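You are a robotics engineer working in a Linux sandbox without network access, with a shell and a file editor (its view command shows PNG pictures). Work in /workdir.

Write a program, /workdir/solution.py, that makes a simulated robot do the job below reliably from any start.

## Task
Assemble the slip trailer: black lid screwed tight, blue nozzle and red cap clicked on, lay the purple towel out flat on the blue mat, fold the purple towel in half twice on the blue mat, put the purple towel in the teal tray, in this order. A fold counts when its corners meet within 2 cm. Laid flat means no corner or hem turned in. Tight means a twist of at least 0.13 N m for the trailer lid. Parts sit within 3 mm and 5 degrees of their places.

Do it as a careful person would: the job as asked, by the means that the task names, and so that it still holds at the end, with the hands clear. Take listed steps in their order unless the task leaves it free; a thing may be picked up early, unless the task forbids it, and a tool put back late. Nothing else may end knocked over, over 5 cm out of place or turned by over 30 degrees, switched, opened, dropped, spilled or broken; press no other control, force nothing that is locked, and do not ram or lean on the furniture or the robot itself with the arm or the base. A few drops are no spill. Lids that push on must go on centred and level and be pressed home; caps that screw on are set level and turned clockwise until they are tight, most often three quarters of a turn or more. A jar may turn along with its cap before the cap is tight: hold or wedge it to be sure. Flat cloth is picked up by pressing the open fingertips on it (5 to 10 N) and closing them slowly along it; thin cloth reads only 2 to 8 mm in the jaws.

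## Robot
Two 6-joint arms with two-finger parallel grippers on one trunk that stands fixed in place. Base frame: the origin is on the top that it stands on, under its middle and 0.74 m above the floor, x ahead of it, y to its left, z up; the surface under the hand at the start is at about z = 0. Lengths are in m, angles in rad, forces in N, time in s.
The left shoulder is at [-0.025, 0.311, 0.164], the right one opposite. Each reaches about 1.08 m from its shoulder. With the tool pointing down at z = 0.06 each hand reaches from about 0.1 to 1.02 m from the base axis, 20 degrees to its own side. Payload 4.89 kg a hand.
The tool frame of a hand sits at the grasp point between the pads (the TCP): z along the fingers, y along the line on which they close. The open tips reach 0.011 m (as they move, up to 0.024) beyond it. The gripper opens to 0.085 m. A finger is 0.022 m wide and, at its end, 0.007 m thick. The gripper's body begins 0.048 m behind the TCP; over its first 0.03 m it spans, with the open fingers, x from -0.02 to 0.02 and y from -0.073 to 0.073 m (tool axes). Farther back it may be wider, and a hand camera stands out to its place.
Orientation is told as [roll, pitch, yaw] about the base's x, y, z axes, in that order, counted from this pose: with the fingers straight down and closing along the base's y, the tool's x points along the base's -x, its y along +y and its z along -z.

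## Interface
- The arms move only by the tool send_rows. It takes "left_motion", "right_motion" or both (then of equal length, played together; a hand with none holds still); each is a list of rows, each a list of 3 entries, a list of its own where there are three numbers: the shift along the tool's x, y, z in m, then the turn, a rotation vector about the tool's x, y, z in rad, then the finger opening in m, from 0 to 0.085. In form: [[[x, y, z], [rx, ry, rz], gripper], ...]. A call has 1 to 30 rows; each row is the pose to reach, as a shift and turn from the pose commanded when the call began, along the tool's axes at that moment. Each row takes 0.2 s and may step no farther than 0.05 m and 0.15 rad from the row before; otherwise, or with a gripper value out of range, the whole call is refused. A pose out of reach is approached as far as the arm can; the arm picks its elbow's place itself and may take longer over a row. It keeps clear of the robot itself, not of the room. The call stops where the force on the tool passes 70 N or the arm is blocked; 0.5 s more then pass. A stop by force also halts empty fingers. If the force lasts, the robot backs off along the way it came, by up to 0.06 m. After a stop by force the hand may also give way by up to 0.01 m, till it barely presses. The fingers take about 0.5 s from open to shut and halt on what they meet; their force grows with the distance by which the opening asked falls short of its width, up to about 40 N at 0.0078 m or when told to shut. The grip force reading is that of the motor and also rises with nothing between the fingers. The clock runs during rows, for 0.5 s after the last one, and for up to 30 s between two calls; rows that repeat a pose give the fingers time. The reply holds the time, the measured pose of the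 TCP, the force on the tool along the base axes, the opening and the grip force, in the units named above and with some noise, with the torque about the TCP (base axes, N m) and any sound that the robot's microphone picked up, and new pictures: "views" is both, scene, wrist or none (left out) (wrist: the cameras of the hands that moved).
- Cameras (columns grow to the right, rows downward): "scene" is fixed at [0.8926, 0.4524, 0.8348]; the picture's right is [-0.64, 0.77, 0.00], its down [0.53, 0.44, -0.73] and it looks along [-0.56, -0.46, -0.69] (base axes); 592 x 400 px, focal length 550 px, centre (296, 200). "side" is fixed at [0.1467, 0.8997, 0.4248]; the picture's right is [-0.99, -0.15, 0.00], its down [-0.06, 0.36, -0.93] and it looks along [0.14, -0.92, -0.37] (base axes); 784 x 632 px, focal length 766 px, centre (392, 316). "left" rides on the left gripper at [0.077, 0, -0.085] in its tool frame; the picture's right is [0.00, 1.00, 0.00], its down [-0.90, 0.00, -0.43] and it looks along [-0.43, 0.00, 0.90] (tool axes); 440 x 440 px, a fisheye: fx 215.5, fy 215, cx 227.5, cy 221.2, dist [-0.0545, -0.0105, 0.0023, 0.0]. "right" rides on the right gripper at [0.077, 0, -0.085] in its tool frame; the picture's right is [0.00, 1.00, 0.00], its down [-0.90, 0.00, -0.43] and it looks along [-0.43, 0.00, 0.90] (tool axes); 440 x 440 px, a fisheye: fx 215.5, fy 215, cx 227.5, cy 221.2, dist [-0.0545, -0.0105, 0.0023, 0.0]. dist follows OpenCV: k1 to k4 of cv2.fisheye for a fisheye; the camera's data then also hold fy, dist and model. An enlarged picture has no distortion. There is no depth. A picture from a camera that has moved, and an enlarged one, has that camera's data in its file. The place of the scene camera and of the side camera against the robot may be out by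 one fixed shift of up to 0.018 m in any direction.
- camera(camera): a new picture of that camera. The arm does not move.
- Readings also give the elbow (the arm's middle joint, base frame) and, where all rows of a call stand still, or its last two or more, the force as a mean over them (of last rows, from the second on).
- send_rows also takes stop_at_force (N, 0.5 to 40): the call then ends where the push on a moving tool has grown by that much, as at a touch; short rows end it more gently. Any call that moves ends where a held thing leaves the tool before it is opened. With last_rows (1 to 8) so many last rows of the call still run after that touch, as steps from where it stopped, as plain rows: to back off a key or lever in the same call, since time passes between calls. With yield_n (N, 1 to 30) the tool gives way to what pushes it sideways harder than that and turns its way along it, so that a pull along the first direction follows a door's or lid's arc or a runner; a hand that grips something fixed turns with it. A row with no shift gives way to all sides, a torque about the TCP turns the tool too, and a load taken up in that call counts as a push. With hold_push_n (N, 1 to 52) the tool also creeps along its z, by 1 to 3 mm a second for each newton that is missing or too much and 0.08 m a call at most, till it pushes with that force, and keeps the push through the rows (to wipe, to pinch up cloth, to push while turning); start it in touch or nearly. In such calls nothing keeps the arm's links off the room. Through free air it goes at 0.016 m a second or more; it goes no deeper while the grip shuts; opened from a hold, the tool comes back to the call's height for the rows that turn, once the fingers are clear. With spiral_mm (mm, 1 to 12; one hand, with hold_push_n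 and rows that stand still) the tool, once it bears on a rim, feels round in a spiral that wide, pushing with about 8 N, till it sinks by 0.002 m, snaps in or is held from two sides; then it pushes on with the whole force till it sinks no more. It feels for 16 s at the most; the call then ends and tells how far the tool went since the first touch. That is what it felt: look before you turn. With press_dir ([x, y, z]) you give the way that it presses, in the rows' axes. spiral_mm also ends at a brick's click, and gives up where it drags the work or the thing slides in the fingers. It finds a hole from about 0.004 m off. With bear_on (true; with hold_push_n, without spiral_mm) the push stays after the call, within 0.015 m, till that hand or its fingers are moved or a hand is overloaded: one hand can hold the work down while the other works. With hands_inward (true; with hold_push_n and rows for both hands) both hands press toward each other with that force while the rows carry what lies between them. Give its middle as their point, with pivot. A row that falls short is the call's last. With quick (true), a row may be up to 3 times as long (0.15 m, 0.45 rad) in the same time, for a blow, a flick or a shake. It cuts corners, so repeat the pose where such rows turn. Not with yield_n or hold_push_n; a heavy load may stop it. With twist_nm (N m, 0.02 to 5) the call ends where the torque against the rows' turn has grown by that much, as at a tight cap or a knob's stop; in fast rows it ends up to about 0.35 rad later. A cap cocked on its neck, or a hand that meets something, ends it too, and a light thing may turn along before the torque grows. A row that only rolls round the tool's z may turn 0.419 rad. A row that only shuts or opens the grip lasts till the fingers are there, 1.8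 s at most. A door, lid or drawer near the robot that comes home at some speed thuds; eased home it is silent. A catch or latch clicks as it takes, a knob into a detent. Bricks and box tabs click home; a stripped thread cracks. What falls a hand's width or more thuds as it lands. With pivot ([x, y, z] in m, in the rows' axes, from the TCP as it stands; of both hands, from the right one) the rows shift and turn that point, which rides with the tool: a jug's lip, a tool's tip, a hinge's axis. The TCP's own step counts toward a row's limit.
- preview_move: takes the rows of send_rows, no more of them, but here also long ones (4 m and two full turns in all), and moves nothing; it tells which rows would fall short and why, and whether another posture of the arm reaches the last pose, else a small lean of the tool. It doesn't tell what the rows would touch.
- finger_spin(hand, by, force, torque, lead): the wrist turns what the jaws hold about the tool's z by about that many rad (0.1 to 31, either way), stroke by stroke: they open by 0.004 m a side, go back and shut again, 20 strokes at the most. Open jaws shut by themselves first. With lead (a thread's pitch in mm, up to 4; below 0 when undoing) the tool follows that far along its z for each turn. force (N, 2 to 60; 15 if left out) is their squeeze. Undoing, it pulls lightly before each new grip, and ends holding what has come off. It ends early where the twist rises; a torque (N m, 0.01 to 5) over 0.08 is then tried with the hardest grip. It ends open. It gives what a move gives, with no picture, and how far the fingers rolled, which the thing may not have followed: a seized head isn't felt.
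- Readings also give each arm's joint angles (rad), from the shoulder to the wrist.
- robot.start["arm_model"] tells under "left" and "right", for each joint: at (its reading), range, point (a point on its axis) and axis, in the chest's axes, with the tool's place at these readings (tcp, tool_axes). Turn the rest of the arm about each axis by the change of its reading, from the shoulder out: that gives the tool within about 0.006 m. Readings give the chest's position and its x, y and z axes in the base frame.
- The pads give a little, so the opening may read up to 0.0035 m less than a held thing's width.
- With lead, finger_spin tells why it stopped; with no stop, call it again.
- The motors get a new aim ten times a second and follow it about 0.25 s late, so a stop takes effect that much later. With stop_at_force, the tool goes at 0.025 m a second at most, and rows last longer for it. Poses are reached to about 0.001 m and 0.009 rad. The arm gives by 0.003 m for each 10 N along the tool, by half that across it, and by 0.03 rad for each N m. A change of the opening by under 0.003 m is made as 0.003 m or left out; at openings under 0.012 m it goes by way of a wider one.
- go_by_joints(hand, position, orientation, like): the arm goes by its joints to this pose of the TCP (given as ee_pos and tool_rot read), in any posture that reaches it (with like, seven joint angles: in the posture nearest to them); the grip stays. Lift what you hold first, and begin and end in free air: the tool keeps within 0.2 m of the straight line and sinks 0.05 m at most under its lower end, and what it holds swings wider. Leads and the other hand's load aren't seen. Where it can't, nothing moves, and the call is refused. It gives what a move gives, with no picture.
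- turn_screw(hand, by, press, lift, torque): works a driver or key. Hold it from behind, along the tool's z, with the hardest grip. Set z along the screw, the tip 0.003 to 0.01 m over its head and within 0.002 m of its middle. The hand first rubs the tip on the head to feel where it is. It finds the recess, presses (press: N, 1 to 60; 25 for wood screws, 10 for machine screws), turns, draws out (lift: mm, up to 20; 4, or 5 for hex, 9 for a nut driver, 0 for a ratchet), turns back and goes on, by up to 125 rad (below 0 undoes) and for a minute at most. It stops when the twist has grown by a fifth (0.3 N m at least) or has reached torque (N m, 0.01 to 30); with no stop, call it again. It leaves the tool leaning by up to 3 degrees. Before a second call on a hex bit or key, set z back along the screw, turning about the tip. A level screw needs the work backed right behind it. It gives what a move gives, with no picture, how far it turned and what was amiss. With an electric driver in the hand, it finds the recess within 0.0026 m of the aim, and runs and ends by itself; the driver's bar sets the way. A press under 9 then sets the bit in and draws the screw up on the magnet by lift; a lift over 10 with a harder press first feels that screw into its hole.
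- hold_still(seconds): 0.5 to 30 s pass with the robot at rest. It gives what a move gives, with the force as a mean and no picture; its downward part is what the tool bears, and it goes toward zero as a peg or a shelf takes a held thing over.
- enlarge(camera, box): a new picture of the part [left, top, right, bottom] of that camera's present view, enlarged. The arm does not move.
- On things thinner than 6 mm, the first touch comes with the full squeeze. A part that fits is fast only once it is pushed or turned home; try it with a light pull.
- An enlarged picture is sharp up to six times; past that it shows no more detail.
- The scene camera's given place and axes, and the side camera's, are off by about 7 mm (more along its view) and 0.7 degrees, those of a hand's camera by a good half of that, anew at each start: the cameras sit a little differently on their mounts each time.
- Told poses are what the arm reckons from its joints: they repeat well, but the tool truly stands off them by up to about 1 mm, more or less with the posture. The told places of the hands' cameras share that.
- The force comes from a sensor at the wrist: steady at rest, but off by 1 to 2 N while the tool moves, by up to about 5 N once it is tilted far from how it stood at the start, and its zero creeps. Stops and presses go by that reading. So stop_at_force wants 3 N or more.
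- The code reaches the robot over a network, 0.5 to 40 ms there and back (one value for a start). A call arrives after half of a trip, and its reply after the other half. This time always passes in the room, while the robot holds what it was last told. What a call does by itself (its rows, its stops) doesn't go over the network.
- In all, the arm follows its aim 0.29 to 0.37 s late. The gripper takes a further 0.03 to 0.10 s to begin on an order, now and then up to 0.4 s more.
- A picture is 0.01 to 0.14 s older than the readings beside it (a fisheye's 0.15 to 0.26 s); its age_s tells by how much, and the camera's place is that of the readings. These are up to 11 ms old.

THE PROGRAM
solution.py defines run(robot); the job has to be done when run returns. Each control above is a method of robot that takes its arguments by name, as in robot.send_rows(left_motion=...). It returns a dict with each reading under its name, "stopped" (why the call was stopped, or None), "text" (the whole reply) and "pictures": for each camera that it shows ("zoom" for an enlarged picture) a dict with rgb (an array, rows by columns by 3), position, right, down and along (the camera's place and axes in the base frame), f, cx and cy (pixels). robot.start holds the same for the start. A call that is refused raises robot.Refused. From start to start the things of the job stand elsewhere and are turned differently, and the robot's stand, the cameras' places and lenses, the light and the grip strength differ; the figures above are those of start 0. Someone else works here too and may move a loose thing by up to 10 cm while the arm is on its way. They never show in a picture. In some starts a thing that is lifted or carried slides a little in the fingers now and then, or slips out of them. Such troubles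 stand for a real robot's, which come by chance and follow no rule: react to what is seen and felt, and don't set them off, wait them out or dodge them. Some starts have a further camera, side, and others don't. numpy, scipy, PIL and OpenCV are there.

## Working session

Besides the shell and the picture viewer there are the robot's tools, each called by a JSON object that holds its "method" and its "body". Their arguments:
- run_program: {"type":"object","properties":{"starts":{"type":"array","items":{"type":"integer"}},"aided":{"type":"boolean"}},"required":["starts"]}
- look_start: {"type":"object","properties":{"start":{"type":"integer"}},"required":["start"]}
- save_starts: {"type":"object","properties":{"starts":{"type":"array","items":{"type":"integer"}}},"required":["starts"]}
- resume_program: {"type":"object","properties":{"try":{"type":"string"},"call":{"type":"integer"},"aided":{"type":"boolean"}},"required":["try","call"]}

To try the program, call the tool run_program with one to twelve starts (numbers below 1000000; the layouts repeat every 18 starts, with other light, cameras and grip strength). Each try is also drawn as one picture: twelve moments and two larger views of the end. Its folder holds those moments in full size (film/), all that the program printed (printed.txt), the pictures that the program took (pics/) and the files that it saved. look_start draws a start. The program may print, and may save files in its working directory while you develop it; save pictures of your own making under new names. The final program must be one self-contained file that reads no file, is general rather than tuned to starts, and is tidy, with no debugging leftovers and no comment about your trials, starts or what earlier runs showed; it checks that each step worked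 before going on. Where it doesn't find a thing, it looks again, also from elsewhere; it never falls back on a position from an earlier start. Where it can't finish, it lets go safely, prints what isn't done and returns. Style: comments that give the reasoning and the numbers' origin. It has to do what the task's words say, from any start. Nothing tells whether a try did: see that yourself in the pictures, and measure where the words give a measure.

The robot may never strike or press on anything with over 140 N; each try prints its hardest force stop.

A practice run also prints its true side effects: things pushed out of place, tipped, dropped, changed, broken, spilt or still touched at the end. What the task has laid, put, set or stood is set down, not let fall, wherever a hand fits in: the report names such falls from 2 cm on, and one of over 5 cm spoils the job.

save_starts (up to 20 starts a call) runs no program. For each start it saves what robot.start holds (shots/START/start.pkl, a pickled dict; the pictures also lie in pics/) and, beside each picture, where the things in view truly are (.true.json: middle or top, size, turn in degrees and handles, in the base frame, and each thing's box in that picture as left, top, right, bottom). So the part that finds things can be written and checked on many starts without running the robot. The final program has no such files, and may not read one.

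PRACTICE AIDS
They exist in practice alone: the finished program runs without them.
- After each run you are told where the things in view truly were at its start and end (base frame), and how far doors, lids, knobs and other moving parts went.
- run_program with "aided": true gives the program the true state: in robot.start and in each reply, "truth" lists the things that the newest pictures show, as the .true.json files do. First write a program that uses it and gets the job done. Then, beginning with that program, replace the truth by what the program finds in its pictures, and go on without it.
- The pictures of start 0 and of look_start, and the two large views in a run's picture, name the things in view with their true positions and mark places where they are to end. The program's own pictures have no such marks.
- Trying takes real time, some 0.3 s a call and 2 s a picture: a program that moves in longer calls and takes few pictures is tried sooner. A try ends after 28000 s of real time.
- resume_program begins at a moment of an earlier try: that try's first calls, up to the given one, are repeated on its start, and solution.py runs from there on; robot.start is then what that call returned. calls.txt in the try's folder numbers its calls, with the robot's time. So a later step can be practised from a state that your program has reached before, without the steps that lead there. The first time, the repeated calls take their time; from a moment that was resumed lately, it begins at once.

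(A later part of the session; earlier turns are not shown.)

View /workdir/v/m.png

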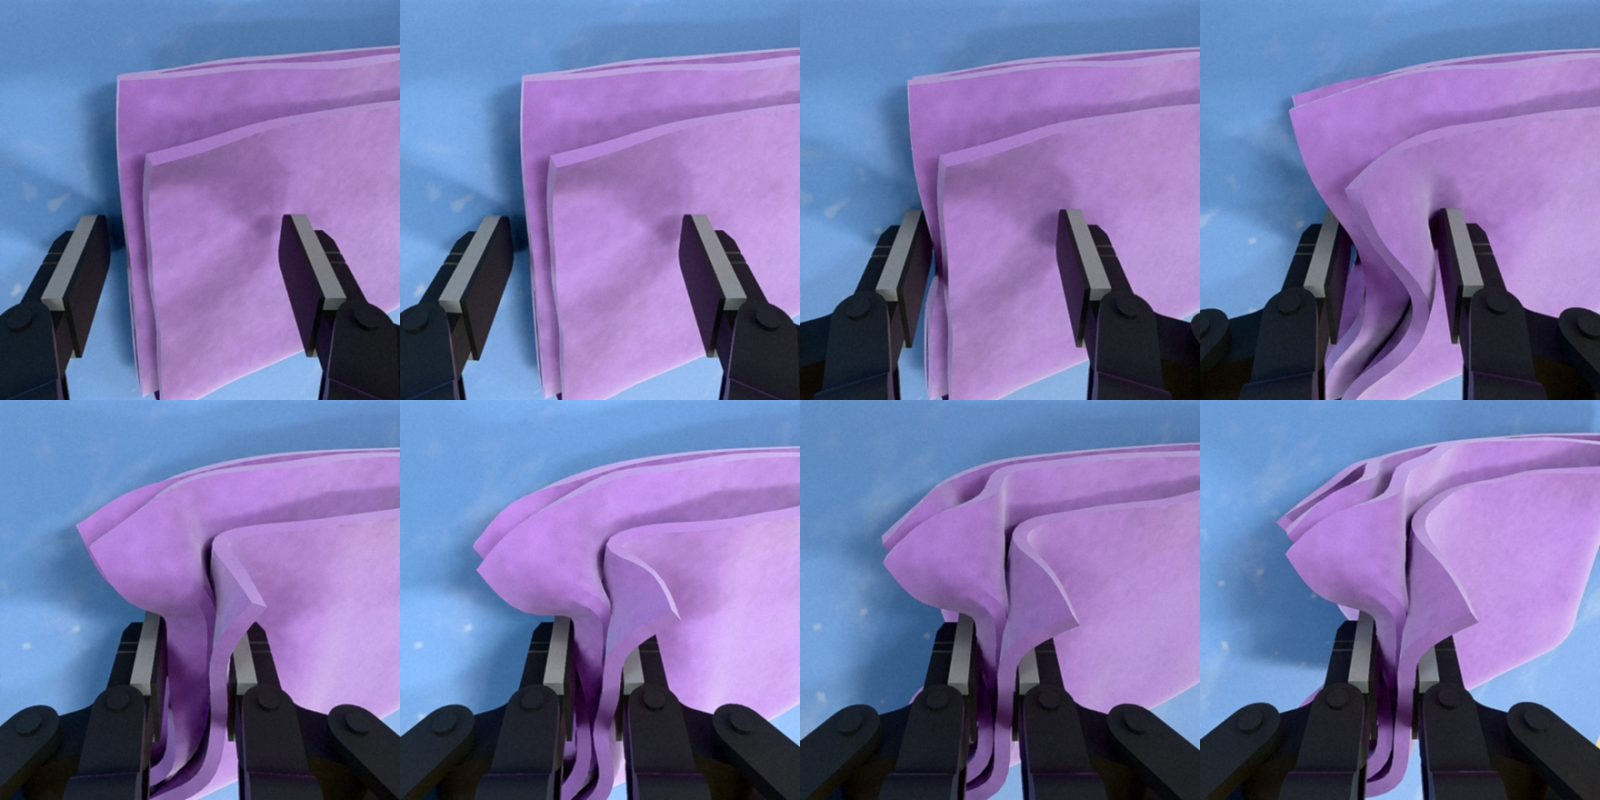

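```bash
cd /workdir && ls && wc -l fin/*.py && cat b.sh
```

```text
__pycache__
b.sh
exp
fin
last.sh
layouts.py
lg.sh
lib.py
mont.py
off.py
pics
q.sh
runs
shots
solution.py
src
start0
topmap.py
v
  108 fin/a_geometry.py
  212 fin/b_arms.py
  187 fin/c_views.py
  137 fin/d_shapes.py
   47 fin/dev.py
  190 fin/e_table.py
  249 fin/f_parts.py
  267 fin/g_trailer.py
  176 fin/h_cloth.py
  166 fin/i_towel.py
   29 fin/y_survey.py
 1768 total
#!/bin/bash
# b.sh EXPFILE ['JSON variants']: library + dev harness + experiment -> solution.py
cd /workdir; cat fin/[a-y]_*.py fin/dev.py $1 > solution.py; cat fin/[a-y]_*.py fin/dev.py > lib.py; rm -rf exp/claimed; mkdir exp/claimed; echo "${2:-[0]}" > exp/queue.json; python3 -m py_compile solution.py; date
```

```bash
cd /workdir && cat fin/h_cloth.py
```

```text
# ---------------------------------------------------------------------------------------------
# Seeing and holding the towel
# ---------------------------------------------------------------------------------------------

TOWEL_LENGTH, TOWEL_WIDTH, LAYER = 0.397, 0.266, 0.006  # measured in pictures of it lying flat
DIAGONAL = math.hypot(TOWEL_LENGTH, TOWEL_WIDTH)
CLOTH_PUSH = 10  # N; with less the pads slide over a corner instead of gathering it
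TIPS = fingertip(0.008)


class Outline:
    """The towel's outline, as points in order."""

    def __init__(self, points):
        self.points = flat(points)
        moments = cv2.moments(points[:, :2].astype(np.float32))
        self.area = moments["m00"]
        self.centre = vec(moments["m10"], moments["m01"], 0) / self.area

    def tip(self, score):
        """The point that scores highest, and the direction in which the cloth points there."""
        tip = self.points[np.argmax(score)]
        # The two hems that leave a corner, followed for 35 mm.
        ring = np.roll(self.points, -np.argmax(score), axis=0) - tip
        ring = ring[norm(ring) > 0.035]
        return tip, -unit(unit(ring[0]) + unit(ring[-1]))

    def farthest_from(self, point):
        return self.tip(norm(self.points - flat(point)))

    def corners(self):
        """Near right, near left, far left, far right: where lines through the four sides meet."""
        box = Rectangle.around(self.points)
        ahead = toward((box.yaw + math.pi / 4) % (math.pi / 2) - math.pi / 4)
        lines = []
        for outward in (-left_of(ahead), -ahead, left_of(ahead), ahead):
            out, along = ((self.points - box.centre) @ axis for axis in (outward, left_of(outward)))
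            side = self.points[(out > 0) & (abs(along) < 0.75 * along.max())]
            dx, dy, x, y = cv2.fitLine(side[:, :2].astype(np.float32) * 1000, cv2.DIST_HUBER, 0, 0.01, 0.001)[:, 0]
            lines.append(np.cross(vec(x / 1000, y / 1000, 1), vec(dx, dy, 0)))
        crossing = np.cross(lines, np.roll(lines, -1, axis=0))
        return flat(crossing / crossing[:, 2:])

    @property
    def sides(self):
        """The lengths of the near, left, far and right side."""
        return norm(np.roll(self.corners, -1, axis=0) - self.corners)

    @property
    def blunt(self):
        """For each corner, how far the cloth stays short of it."""
        return norm(self.points - self.corners[:, None]).min(axis=1)


def tips_of(pose):
    return pose.p + TIPS * pose.R[:, 2]


def with_tips_at(point, R):
    return Pose(point - TIPS * R[:, 2], R)


class Pinch(namedtuple("Pinch", "outer outward yaw gap roll layers", defaults=(0.04, 0.0, 0))):
    """A way to take cloth. One fingertip comes down at `outer`, the other `gap` further inward; a
    `roll` lowers the outer one. With `layers`, the inner finger stays while the outer one sweeps
    that many hems up to it. Without, both gather a ridge midway."""

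    def pose(self, height):
        R = leaning(self.outward, self.roll) @ down(self.yaw)
        middle = flat(self.outer) + self.gap / 2 * self.inward + height * UP
        return Pose(middle - fingertip(self.gap) * R[:, 2], R)

    @property
    def inward(self):
        return leaning(self.outward, self.roll) @ -self.outward

    def closing(self, pose):
        gaps = (self.gap, self.gap, *np.arange(self.gap - 0.007, 0.0119, -0.007), 0, 0)
        creep = self.inward / 2 if self.layers else 0 * X
        return [(Pose(pose.p + creep * (self.gap - max(gap, 0.004 * self.layers)), pose.R), gap)
                for gap in gaps]


def ridge_at(point, yaw):
    """The pinch that raises a ridge at this point, running along `yaw`."""
    across = left_of(toward(yaw))
    return Pinch(point + 0.02 * across, across, yaw)


class Cloth:
    """Both hands' work with the towel."""

    def __init__(self, table):
        self.table, self.arms, self.eyes = table, table.arms, table.eyes

    def outline(self, view, height=LAYER / 2):
        for pixels in patches(cleaned(is_towel(view), 1), 300):
            outline = Outline(view.on_level(pixels, height))
            if self.table.holds(outline.centre) and outline.area > 0.008:
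                return outline
        raise Trouble("the towel is not to be seen")

    def park(self, *hands):
        for hand in hands:
            self.arms.travel(hand, PARKED[hand], OPEN)

    def look(self, hand, point, height, layers=1):
        """The outline as seen from `height` straight above `point`."""
        self.arms.travel(hand, Pose(flat(point) + height * UP - down() @ CAMERA_PLACE, down()), OPEN)
        return self.outline(self.eyes.wide(hand), LAYER * (layers - 0.5))

    def pinch(self, pinches, top=0.015):
        """Take the cloth, whose upper side lies under `top`."""
        arms = self.arms
        for hand, pinch in pinches.items():
            arms.travel(hand, pinch.pose(0.08 + top), pinch.gap)
        arms.move({hand: pinch.pose(top) for hand, pinch in pinches.items()}, seconds=1.2)
        for hand, pinch in pinches.items():
            arms.settle(hand, pinch.pose(top), 0.001)
            arms.touch(hand, top + 0.01)
        for group in [pinches] if all(pinch.layers for pinch in pinches.values()) else pinches:
            hands = group if group is pinches else [group]
            arms.send({hand: pinches[hand].closing(arms.pose(hand)) for hand in hands}, hold_push_n=CLOTH_PUSH)
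        say('PINCH', {hand: arms.gap(hand) for hand in pinches})
        self.check(pinches)

    def check(self, hands):
        """Shut on nothing, the fingers read under 1 mm; on one layer they read 4 mm."""
        for hand in hands:
            if self.arms.gap(hand) < 0.002:
                raise Trouble(f"the {hand} hand has no hold of the towel")

    def sweep(self, ways, seconds):
        self.arms.follow(ways, seconds=seconds)
        self.check(ways)

    def carry(self, goals, seconds=1.2):
        """At 0.13 m and 0.45 rad a second on average, which hardly sets the towel swinging."""
        starts = {hand: self.arms.pose(hand) for hand in goals}
        for hand, goal in goals.items():
            seconds = max(seconds, norm(goal.p - starts[hand].p) / 0.13,
                          norm(turn_between(starts[hand].R, goal.R)) / 0.45)
        self.sweep({hand: between(starts[hand], goal) for hand, goal in goals.items()}, seconds)

    def to_height(self, hands, height, offset=np.zeros(3), seconds=1.2):
        poses = {hand: self.arms.pose(hand) for hand in hands}
        self.carry({hand: Pose(flat(pose.p) + offset + height * UP, pose.R)
                    for hand, pose in poses.items()}, seconds)

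    def lay(self, hands, run, height, roll=0.0, seconds=5.6, brush=0.3):
        """Lay the hanging cloth down behind the hands as they move by `run` and sink to `height`.

        They sink late, so that the free end brushes the table and trails instead of tucking under.
        A `roll` bends the held end the other way while the free end lands: two layers that bend
        only one way slide 10 mm along each other."""
        starts = {hand: self.arms.pose(hand) for hand in hands}

        def leaned(start, offset, angle):
            return with_tips_at(tips_of(start) + offset, leaning(unit(run), angle) @ start.R)

        def laying(start, s):
            sunk = min(1.0, s / 0.9)
            drop = (tips_of(start)[2] - height) * (brush * sunk + (1 - brush) * sunk**2.2)
            return leaned(start, s * run - drop * UP, roll * (1 - smooth((s - 0.54) / 0.46)))

        if roll:
            self.sweep({hand: lambda s, start=start: leaned(start, 0, s * roll)
                        for hand, start in starts.items()}, roll / 0.4)
        self.sweep({hand: functools.partial(laying, start) for hand, start in starts.items()}, seconds)

    def release(self, hands):
        self.arms.grip(hands, 0.04, 0.04)
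        self.arms.shift(hands, 0.15 * UP)
```

```bash
cd /workdir && cat fin/i_towel.py
```

```text
# ---------------------------------------------------------------------------------------------
# Laying the towel out, folding it, and putting it in the tray
# ---------------------------------------------------------------------------------------------

class Towel(Cloth):
    @property
    def origin(self):
        """The mat's middle, or as near it as leaves the left hand room in front of its base."""
        return vec(max(self.table.mat.x, 0.4), min(self.table.mat.y, 0.145), 0)

    # -- laying it out --

    def trail(self, tip, pointing):
        """Hang the towel from the left hand by this tip and draw it out over the mat. Return the
        tip that then trails behind, and where it points."""
        arms, origin = self.arms, self.origin
        self.pinch({LEFT: ridge_at(tip - 0.02 * pointing, heading(pointing))}, top=0.03)
        self.carry({LEFT: Pose(origin + vec(-0.06, 0.03, 0.52), arms.pose(LEFT).R)})
        self.carry({LEFT: Pose(origin + vec(0, -0.15, 0.52), down(math.pi / 2))})
        self.to_height([LEFT], 0.47)
        start = arms.pose(LEFT)
        self.sweep({LEFT: lambda s: Pose(start.p + vec(0, 0.39 * s, -0.36 * s**1.2), start.R)}, 4)
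        arms.travel(RIGHT, Pose(origin + vec(0, -0.16, 0.25), down(-math.pi / 2)), 0.04)
        return self.outline(self.eyes.wide(RIGHT)).farthest_from(arms.pose(LEFT).p)

    def take_diagonal(self):
        """Get two opposite corners into the hands.

        Whatever point the towel hangs by, its lowest point is a corner. If that lies a whole
        diagonal away, the hand has a corner too; if not, it starts anew with the one found."""
        heap = self.look(LEFT, self.table.mat.centre, 0.4)
        offsets = heap.points - heap.centre  # far left is where the left hand gets at it best
        tip, pointing = heap.tip(norm(offsets) + 0.3 * offsets @ toward(0.5))
        for _ in range(3):
            say('TIP', tip, pointing)
            tip, pointing = self.trail(tip, pointing)
            span = norm(tip - tips_of(self.arms.pose(LEFT)))
            say('TRAIL', tip, pointing, span)
            if span > DIAGONAL - 0.09:
                return self.pinch({RIGHT: ridge_at(tip - 0.022 * pointing, heading(pointing))})
            self.to_height([LEFT], 0.04, 0.03 * Y)
            self.release([LEFT])
            self.park(RIGHT)
        raise Trouble("no corner of the towel was found")

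    def take_long_side(self):
        """Laid down by its diagonal, the towel shows its two other corners as peaks. The right
        hand changes over to the one that shares a long side with the left hand's corner."""
        arms, origin = self.arms, self.origin
        self.carry({LEFT: Pose(origin + vec(0.17, 0.22, 0.3), down(math.pi / 2)),
                    RIGHT: Pose(origin + vec(0.17, -0.215, 0.3), down(-math.pi / 2))})
        self.to_height(HANDS, 0.235)
        self.to_height(HANDS, 0.035, -0.24 * X, seconds=3)
        held = flat(arms.pose(LEFT).p) + 0.02 * Y
        self.release([RIGHT])
        arms.travel(RIGHT, Pose(origin + vec(0.05, -0.08, 0.25), down(-0.5)))
        outline = self.outline(self.eyes.wide(RIGHT), LAYER)
        expected = held + TOWEL_LENGTH / DIAGONAL * vec(TOWEL_WIDTH, -TOWEL_LENGTH, 0)
        near = norm(outline.points - expected) < 0.08
        if not near.any():
            raise Trouble("the towel shows no third corner")
        peak, _ = outline.tip(np.where(near, outline.points @ toward(-0.2), -1))
        hem = unit(peak - held)
        say('PEAK', peak, expected, norm(peak - held))
        self.pinch({RIGHT: Pinch(peak - 0.014 * hem - 0.006 * left_of(hem), left_of(hem), heading(hem), layers=1)})

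    def lay_out(self):
        self.park(RIGHT)
        self.take_diagonal()
        self.take_long_side()
        middle = vec(self.table.mat.x - 0.125, self.origin[1] + 0.01, 0.34)
        self.carry({LEFT: Pose(middle + V['W'] * Y + 0.012 * X, down(math.pi / 4)),
                    RIGHT: Pose(middle - V['W'] * Y, down(-math.pi / 2))})
        self.to_height(HANDS, 0.29)
        self.lay(HANDS, 0.3 * X, 0.007, brush=0.45)
        if V.get('spread'):
            for hand in HANDS:
                self.arms.touch(hand, 0.015)
            self.arms.send({hand: [(self.arms.pose(hand), gap) for gap in (0, 0.012, 0.019, 0.026, 0.033, 0.04, 0.04)] for hand in HANDS}, hold_push_n=V['spread'])
        self.release(HANDS)
        self.park(RIGHT)
        return self.look(LEFT, vec(self.table.mat.x + 0.06, self.origin[1], 0), 0.38)

    # -- folding --

    def fold_first(self, outline):
        """Lift the towel by both ends of its short middle line, so that it folds itself as it
        hangs, and lay it down again toward the right."""
        near, far = (outline.corners[k:k + 2].mean(axis=0) for k in (0, 2))
        along, mat = unit(far - near), self.table.mat
        self.pinch({LEFT: ridge_at(near + 0.014 * along, heading(along)),
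                    RIGHT: ridge_at(far - 0.014 * along, heading(along))})
        self.to_height(HANDS, 0.235)
        # Where both arms reach it at ease, and where it is on the mat after either fold.
        place = vec(mat.x - 0.033, np.clip(mat.y - 0.06, -0.03, 0.11), 0)
        half = (norm(far - near) / 2 - 0.014) * X
        self.carry({RIGHT: Pose(place + vec(0, 0.16, 0.225) + half, down()),
                    LEFT: Pose(place + vec(0, 0.16, 0.225) - half, down())})
        self.lay(HANDS, -0.26 * Y, 0.011, roll=V.get('kroll', 0.8))
        self.release(HANDS)
        self.park(RIGHT)
        return self.look(LEFT, place + 0.03 * Y, 0.33, layers=2)

    def fold_second(self, outline):
        """Take both layers at the near end with both hands and turn them over onto the far end."""
        arms, (crease, corner, far, _) = self.arms, outline.corners
        ahead, hem = unit(far - corner), unit(crease - corner)
        across = -left_of(ahead)
        self.pinch({hand: Pinch(corner + inset * hem - 0.006 * ahead, -ahead, heading(side * across), 0.056, 0.12, 2)
                    for hand, inset, side in ((LEFT, 0.022, 1), (RIGHT, 0.172, -1))}, top=0.026)

        def turning(start, s):
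            foot = flat(tips_of(start))
            span = TOWEL_WIDTH - 2 * (foot - corner) @ ahead + V.get('over', 0) / 1000
            place = (foot + ahead * span * (1 - math.cos(math.pi * s)) / 2
                     + UP * (0.006 + 0.032 * s + 0.42 * span * math.sin(math.pi * s)))
            return with_tips_at(place, leaning(ahead, (0.12 + 0.7) * s) @ start.R)

        self.sweep({hand: functools.partial(turning, arms.pose(hand)) for hand in HANDS}, 6)
        arms.send({hand: [(raised(arms.pose(hand), 0.006), 0.045)] * 2 for hand in HANDS})
        arms.shift(HANDS, 0.07 * ahead + 0.03 * UP, seconds=2)
        arms.shift(HANDS, 0.1 * UP)
        self.park(RIGHT)
        return self.look(LEFT, far + 0.06 * across - 0.04 * ahead, 0.26, layers=4)

    # -- into the tray --

    def find_tray(self, view):
        if not self.table.note_tray(view):
            if not any(map(self.table.note_tray, self.table.search_views())):
                raise Trouble("the tray is nowhere to be seen")

    def put_in_tray(self, outline):
        """Hung by the short side where its four hems lie, the layers cannot slide on each other."""
        arms, table = self.arms, self.table
        _, near, far, crease = outline.corners
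        outward, length = left_of(unit(far - near)), norm(far - crease)
        self.park(LEFT)
        spot = far - 0.057 * unit(far - near)
        self.pinch({RIGHT: Pinch(spot + 0.007 * outward, outward, heading(far - near), 0.06, 0.4, 4)}, top=0.03)
        start = arms.pose(RIGHT)
        length -= (spot - tips_of(start)) @ outward
        self.sweep({RIGHT: lambda s: Pose(start.p - outward * (length - 0.03) * s
                                          + UP * (length + 0.02) * math.sin(s * math.pi / 2), start.R)}, 3)
        high = length + table.trailer_top + 0.06
        self.to_height([RIGHT], high + TIPS)

        def over_tray(height):
            axis = toward(table.tray.yaw)
            place = table.tray.corner(-1, 0) + 0.021 * axis - 0.012 * left_of(axis)
            return with_tips_at(place + height * UP, turn((table.tray.yaw - heading(outward)) * UP) @ start.R)

        self.sweep({RIGHT: round_the_base(RIGHT, arms.pose(RIGHT), over_tray(high))}, 6)
        say('TRAY', table.tray, table.note_tray(self.eyes.wide(RIGHT)), table.tray)
        self.carry({RIGHT: over_tray(high)})
        self.carry({RIGHT: over_tray(length + 0.04)})
        axis = toward(table.tray.yaw)
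        self.lay([RIGHT], (length + 0.012) * axis, 0.016, seconds=4.4, brush=0.4)
        # The finger that lies on the towel stays where it is.
        pose = arms.pose(RIGHT)
        opening = leaning(axis, -0.4) @ axis
        arms.send({RIGHT: [(Pose(pose.p + opening * (gap - 0.015) / 2, pose.R), gap) for gap in (0.025, 0.035, 0.045, 0.055, 0.06)]})
        arms.shift([RIGHT], 0.12 * UP + 0.03 * axis)
        return self.look(RIGHT, table.tray.centre + 0.06 * axis, 0.3, layers=4)
```

```bash
cd /workdir && cat fin/a_geometry.py fin/b_arms.py
```

```text
import contextlib
import functools
import itertools
import math
import re
from collections import namedtuple

import cv2
import numpy as np
from scipy.optimize import least_squares
from scipy.spatial.transform import Rotation


class Trouble(Exception):
    """A step cannot be finished; the text says why."""


class OutOfReach(Trouble):
    """No way was found to a pose, and nothing has moved."""


# ---------------------------------------------------------------------------------------------
# Geometry
# ---------------------------------------------------------------------------------------------

X, Y, UP = np.eye(3)
FINGERS_DOWN = np.diag([-1.0, 1.0, -1.0])  # the tool's axes at roll = pitch = yaw = 0
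Pose = namedtuple("Pose", "p R")  # place of the TCP; the tool's axes as columns


def vec(*numbers):
    return np.array(numbers, float)


def norm(v):
    return np.linalg.norm(v, axis=-1)


def unit(v):
    return v / norm(v)[..., None]


def flat(v):
    return v * vec(1, 1, 0)


def left_of(v):
    return np.cross(UP, v)


def heading(v):
    return math.atan2(v[1], v[0])


def toward(angle):
    return vec(math.cos(angle), math.sin(angle), 0)


def turn(rotation_vector):
    return Rotation.from_rotvec(rotation_vector).as_matrix()


def turn_between(first, second):
    """The rotation vector, in the first frame's axes, that leads to the second frame."""
    return Rotation.from_matrix(first.T @ second).as_rotvec()


def down(yaw=0.0):
    """Fingers straight down. The hand's camera then stands on the side opposite to `yaw`."""
    return turn(yaw * UP) @ FINGERS_DOWN


def leaning(direction, angle):
    """The rotation that leans the wrist toward `direction`, about the fingertips."""
    return turn(left_of(direction) * angle)


def smooth(s):
    s = min(1.0, max(0.0, s))
    return s * s * (3 - 2 * s)


class Rectangle(namedtuple("Rectangle", "x y yaw length width")):
    """A level rectangle whose length runs along `yaw`."""

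    @property
    def centre(self):
        return vec(self.x, self.y, 0)

    def corner(self, along, across):
        axis = toward(self.yaw)
        return self.centre + (along * self.length * axis + across * self.width * left_of(axis)) / 2

    def outside(self, points):
        """Distance of the points from the outline, below zero inside."""
        axis = toward(self.yaw)
        offset = points - self.centre
        over = np.stack([abs(offset @ axis) - self.length / 2,
                         abs(offset @ left_of(axis)) - self.width / 2], -1)
        return norm(np.maximum(over, 0)) + np.minimum(over.max(-1), 0)

    @classmethod
    def around(cls, points):
        (x, y), (a, b), degrees = cv2.minAreaRect(points[:, :2].astype(np.float32))
        yaw = math.radians(degrees) + (0 if a >= b else math.pi / 2)
        return cls(x, y, (yaw + math.pi / 2) % math.pi - math.pi / 2, max(a, b), min(a, b))


# ---------------------------------------------------------------------------------------------
# The arms
# ---------------------------------------------------------------------------------------------

LEFT, RIGHT = HANDS = ("left", "right")
OPEN = 0.085
ROW_TIME, ROW_SHIFT, ROW_TURN, CALL_ROWS = 0.2, 0.049, 0.148, 30  # just inside send_rows' limits
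TRAVEL_HEIGHT = 0.2  # of the TCP: the fingertips clear the assembled trailer by 0.04 m

# Link lengths, read off robot.start["arm_model"]. The left arm is the right one's mirror image.
SHOULDER = vec(0.06, -0.42, 0.164)
UPPER_ARM, FOREARM, WRIST_SIDE, WRIST_LINK, HAND_LENGTH = 0.425, 0.392, 0.134, 0.1, 0.2423
MIRROR = {RIGHT: vec(1, 1, 1), LEFT: vec(1, -1, 1)}
ROLL_RANGE = 3.0  # the last joint ends at 3.05 rad either way


def fingertip(gap):
    """How far the tips reach beyond the TCP: the fingers swing on links 0.0575 m long."""
    return math.sqrt(0.0575**2 - (gap / 2 - 0.0055) ** 2) - 0.033


def arm_joints(hand, pose):
    """The six joint angles for a pose, elbow up, or None if it is out of reach."""
    x, z = pose.R[:, 0] * MIRROR[hand], pose.R[:, 2] * MIRROR[hand]
    wrist = pose.p * MIRROR[hand] - HAND_LENGTH * z - SHOULDER
    radius = norm(flat(wrist))
    if radius <= WRIST_SIDE:
        return None
    base = heading(wrist) - math.asin(WRIST_SIDE / radius)
    ahead, side = toward(base), left_of(toward(base))
    link = unit(np.cross(z, side))
    end = wrist - WRIST_LINK * link
    out, up = end @ ahead, end[2]
    bend = (out**2 + up**2 - UPPER_ARM**2 - FOREARM**2) / (2 * UPPER_ARM * FOREARM)
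    if abs(bend) > 1:
        return None
    elbow = math.acos(bend)
    lift = math.atan2(out, up) - math.atan2(FOREARM * math.sin(elbow), UPPER_ARM + FOREARM * bend)
    return vec(base, lift, elbow, math.atan2(link[2], link @ ahead), math.acos(z @ side),
               math.atan2(-x @ np.cross(z, link), -x @ link))


def arm_shape(hand, joints):
    """The tool's pose for these joint angles, and the middles of the three wrist joints."""
    base, lift, elbow, pitch, swing, roll = joints
    ahead, side = toward(base), left_of(toward(base))
    end = SHOULDER + sum(length * (math.sin(angle) * ahead + math.cos(angle) * UP)
                         for length, angle in ((UPPER_ARM, lift), (FOREARM, lift + elbow)))
    link = math.cos(pitch) * ahead + math.sin(pitch) * UP
    z = math.sin(swing) * np.cross(side, link) + math.cos(swing) * side
    x = -math.cos(roll) * link - math.sin(roll) * np.cross(z, link)
    wrists = end + np.cumsum([0 * side, WRIST_SIDE * side, WRIST_LINK * link], axis=0)
    x, z, wrists = x * MIRROR[hand], z * MIRROR[hand], wrists * MIRROR[hand]
    return Pose(wrists[2] + HAND_LENGTH * z, np.column_stack([x, np.cross(z, x), z])), wrists


def between(first, second):
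    """The straight way from one pose to another, as a function of s from 0 to 1."""
    spin = turn_between(first.R, second.R)
    return lambda s: Pose(first.p + s * (second.p - first.p), first.R @ turn(s * spin))


def round_the_base(hand, first, second):
    """A way that keeps its distance from the arm's base and the wrist joints within range."""
    joints = [arm_joints(hand, pose) for pose in (first, second)]
    if joints[0] is None or joints[1] is None:
        return between(first, second)
    base = flat(SHOULDER * MIRROR[hand])
    polar = [vec(heading(p - base), norm(flat(p - base)), p[2]) for p in (first.p, second.p)]

    def way(s):
        angle, radius, height = polar[0] + s * (polar[1] - polar[0])
        pose, _ = arm_shape(hand, joints[0] + s * (joints[1] - joints[0]))
        return Pose(base + radius * toward(angle) + height * UP, pose.R)

    return way


def raised(pose, by):
    return Pose(pose.p + by * UP, pose.R)


def backed(pose, by):
    return Pose(pose.p - by * pose.R[:, 2], pose.R)


def at_least(pose, height):
    return raised(pose, max(0.0, height - pose.p[2]))


class Arms:
    """Moves in the base frame, turned into rows; holds the newest readings."""

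    def __init__(self, robot):
        self.robot = robot
        self.reply = robot.start
        self.snaps = 0  # how many the microphone has picked up
        self.opening = {hand: 0.0 if self.reply[hand + "_finger_force"] > 10
                        else min(OPEN, self.gap(hand)) for hand in HANDS}

    def pose(self, hand):
        axes = Rotation.from_euler("xyz", self.reply[hand + "_tool_rot"]).as_matrix()
        return Pose(vec(*self.reply[hand + "_ee_pos"]), axes @ FINGERS_DOWN)

    def gap(self, hand):
        return self.reply[hand + "_finger_gap"]

    def load(self, hand):
        """The force with which the hand presses down."""
        return self.reply[hand + "_contact_force"][2]

    def note(self, reply):
        self.reply = reply
        self.snaps += bool(re.search("heard:.*(snap|click)", reply["text"]))
        return reply["stopped"]

    def wait(self, seconds=0.5):
        self.note(self.robot.hold_still(seconds=seconds))

    def rows(self, hand, track):
        now = self.pose(hand)
        turns = np.array([turn_between(now.R, pose.R) for pose, _ in track])
        for before, spin in zip(turns, turns[1:]):
            if norm(spin - before) > math.pi:  # past half a turn: keep going the same way round
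                spin *= 1 - 2 * math.pi / norm(spin)
        # The wrist sticks up to 0.009 rad off its aim. Correcting that only shifts the tool.
        turns *= norm(turns).max() > 0.013
        return [[(now.R.T @ (pose.p - now.p)).tolist(), spin.tolist(), float(gap)]
                for (pose, gap), spin in zip(track, turns)]

    def send(self, tracks, **options):
        """One call. `tracks` holds a (pose, opening) for each row of each hand."""
        motions = {hand + "_motion": self.rows(hand, track) for hand, track in tracks.items()}
        self.opening.update({hand: track[-1][1] for hand, track in tracks.items()})
        return self.note(self.robot.send_rows(**motions, **options))

    def roll(self, hand, angle, step=0.4, **options):
        """Turn about the tool's own axis: clockwise, seen from above, with the fingers down."""
        count = math.ceil(abs(angle) / step)
        rows = [[[0, 0, 0], [0, 0, angle * (k + 1) / count], float(self.opening[hand])]
                for k in range(count)]
        return self.note(self.robot.send_rows(**{hand + "_motion": rows}, **options))

    def follow(self, ways, gap=None, seconds=0.0, eased=True):
        """Play the hands' ways together through free air, in as few rows as the limits allow."""
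        count = max(1, round(seconds / ROW_TIME))
        while True:
            times = np.linspace(0, 1, count + 1)
            times = (1 - np.cos(math.pi * times)) / 2 if eased else times
            poses = {hand: [way(s) for s in times] for hand, way in ways.items()}
            worst = max(max(norm(b.p - a.p) / ROW_SHIFT, norm(turn_between(a.R, b.R)) / ROW_TURN)
                        for track in poses.values() for a, b in zip(track, track[1:]))
            if worst <= 0.97:
                break
            count = max(count + 1, math.ceil(count * worst))
        for rows in np.array_split(np.arange(1, count + 1), math.ceil(count / CALL_ROWS)):
            tracks = {hand: [(poses[hand][k], self.opening[hand] if gap is None else gap)
                             for k in rows] for hand in ways}
            stopped = self.send(tracks)
            # A pose out of reach stops nothing, so the place reached is checked as well.
            short = max(norm(self.pose(hand).p - tracks[hand][-1][0].p) for hand in ways)
            if stopped or short > 0.02:
                raise Trouble(f"a move ended early ({stopped or 'out of reach'})")

    def move(self, goals, gap=None, seconds=0.0):
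        self.follow({hand: between(self.pose(hand), goal) for hand, goal in goals.items()},
                    gap, seconds)

    def shift(self, hands, offset, gap=None, seconds=0.0):
        self.move({hand: Pose(self.pose(hand).p + offset, self.pose(hand).R) for hand in hands},
                  gap, seconds)

    def settle(self, hand, goal, tolerance=0.0005):
        """Long moves end a millimetre or two off; short ones take that out."""
        for _ in range(3):
            if norm(self.pose(hand).p - goal.p) < tolerance:
                return
            self.move({hand: goal}, seconds=0.4)

    def travel(self, hand, goal, gap=None, height=TRAVEL_HEIGHT):
        """Straight up to `height`, round to above the goal, and straight down to it."""
        start = self.pose(hand)
        if start.p[2] < height - 0.005:
            self.move({hand: at_least(start, height)})
        self.follow({hand: round_the_base(hand, self.pose(hand), at_least(goal, height))}, gap)
        if goal.p[2] < height:
            self.move({hand: goal})

    def grip(self, hands, *gaps):
        """Take the fingers through these openings, a row each, where the hands stand."""
        self.send({hand: [(self.pose(hand), gap) for gap in gaps] for hand in hands})

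    def touch(self, hand, depth, force=3.0, step=0.004):
        """Sink by `depth` at the most; tell whether the hand met something on the way."""
        start = self.pose(hand)
        count = min(CALL_ROWS, math.ceil(depth / step))
        track = [(raised(start, -depth * (k + 1) / count), self.opening[hand])
                 for k in range(count)]
        return bool(self.send({hand: track}, stop_at_force=force))

    def reaches(self, hand, goal, height=TRAVEL_HEIGHT, deeper=0.0):
        """Whether the robot finds travel()'s way, and a bit deeper, clear of its own body."""
        way = round_the_base(hand, at_least(self.pose(hand), height), at_least(goal, height))
        poses = [*map(way, np.linspace(0, 1, 9)), raised(goal, -deeper)]
        track = [(pose, self.opening[hand]) for pose in poses]
        try:
            reply = self.robot.preview_move(**{hand + "_motion": self.rows(hand, track)})
        except self.robot.Refused:
            return False
        return "fall short" not in reply["text"]
```

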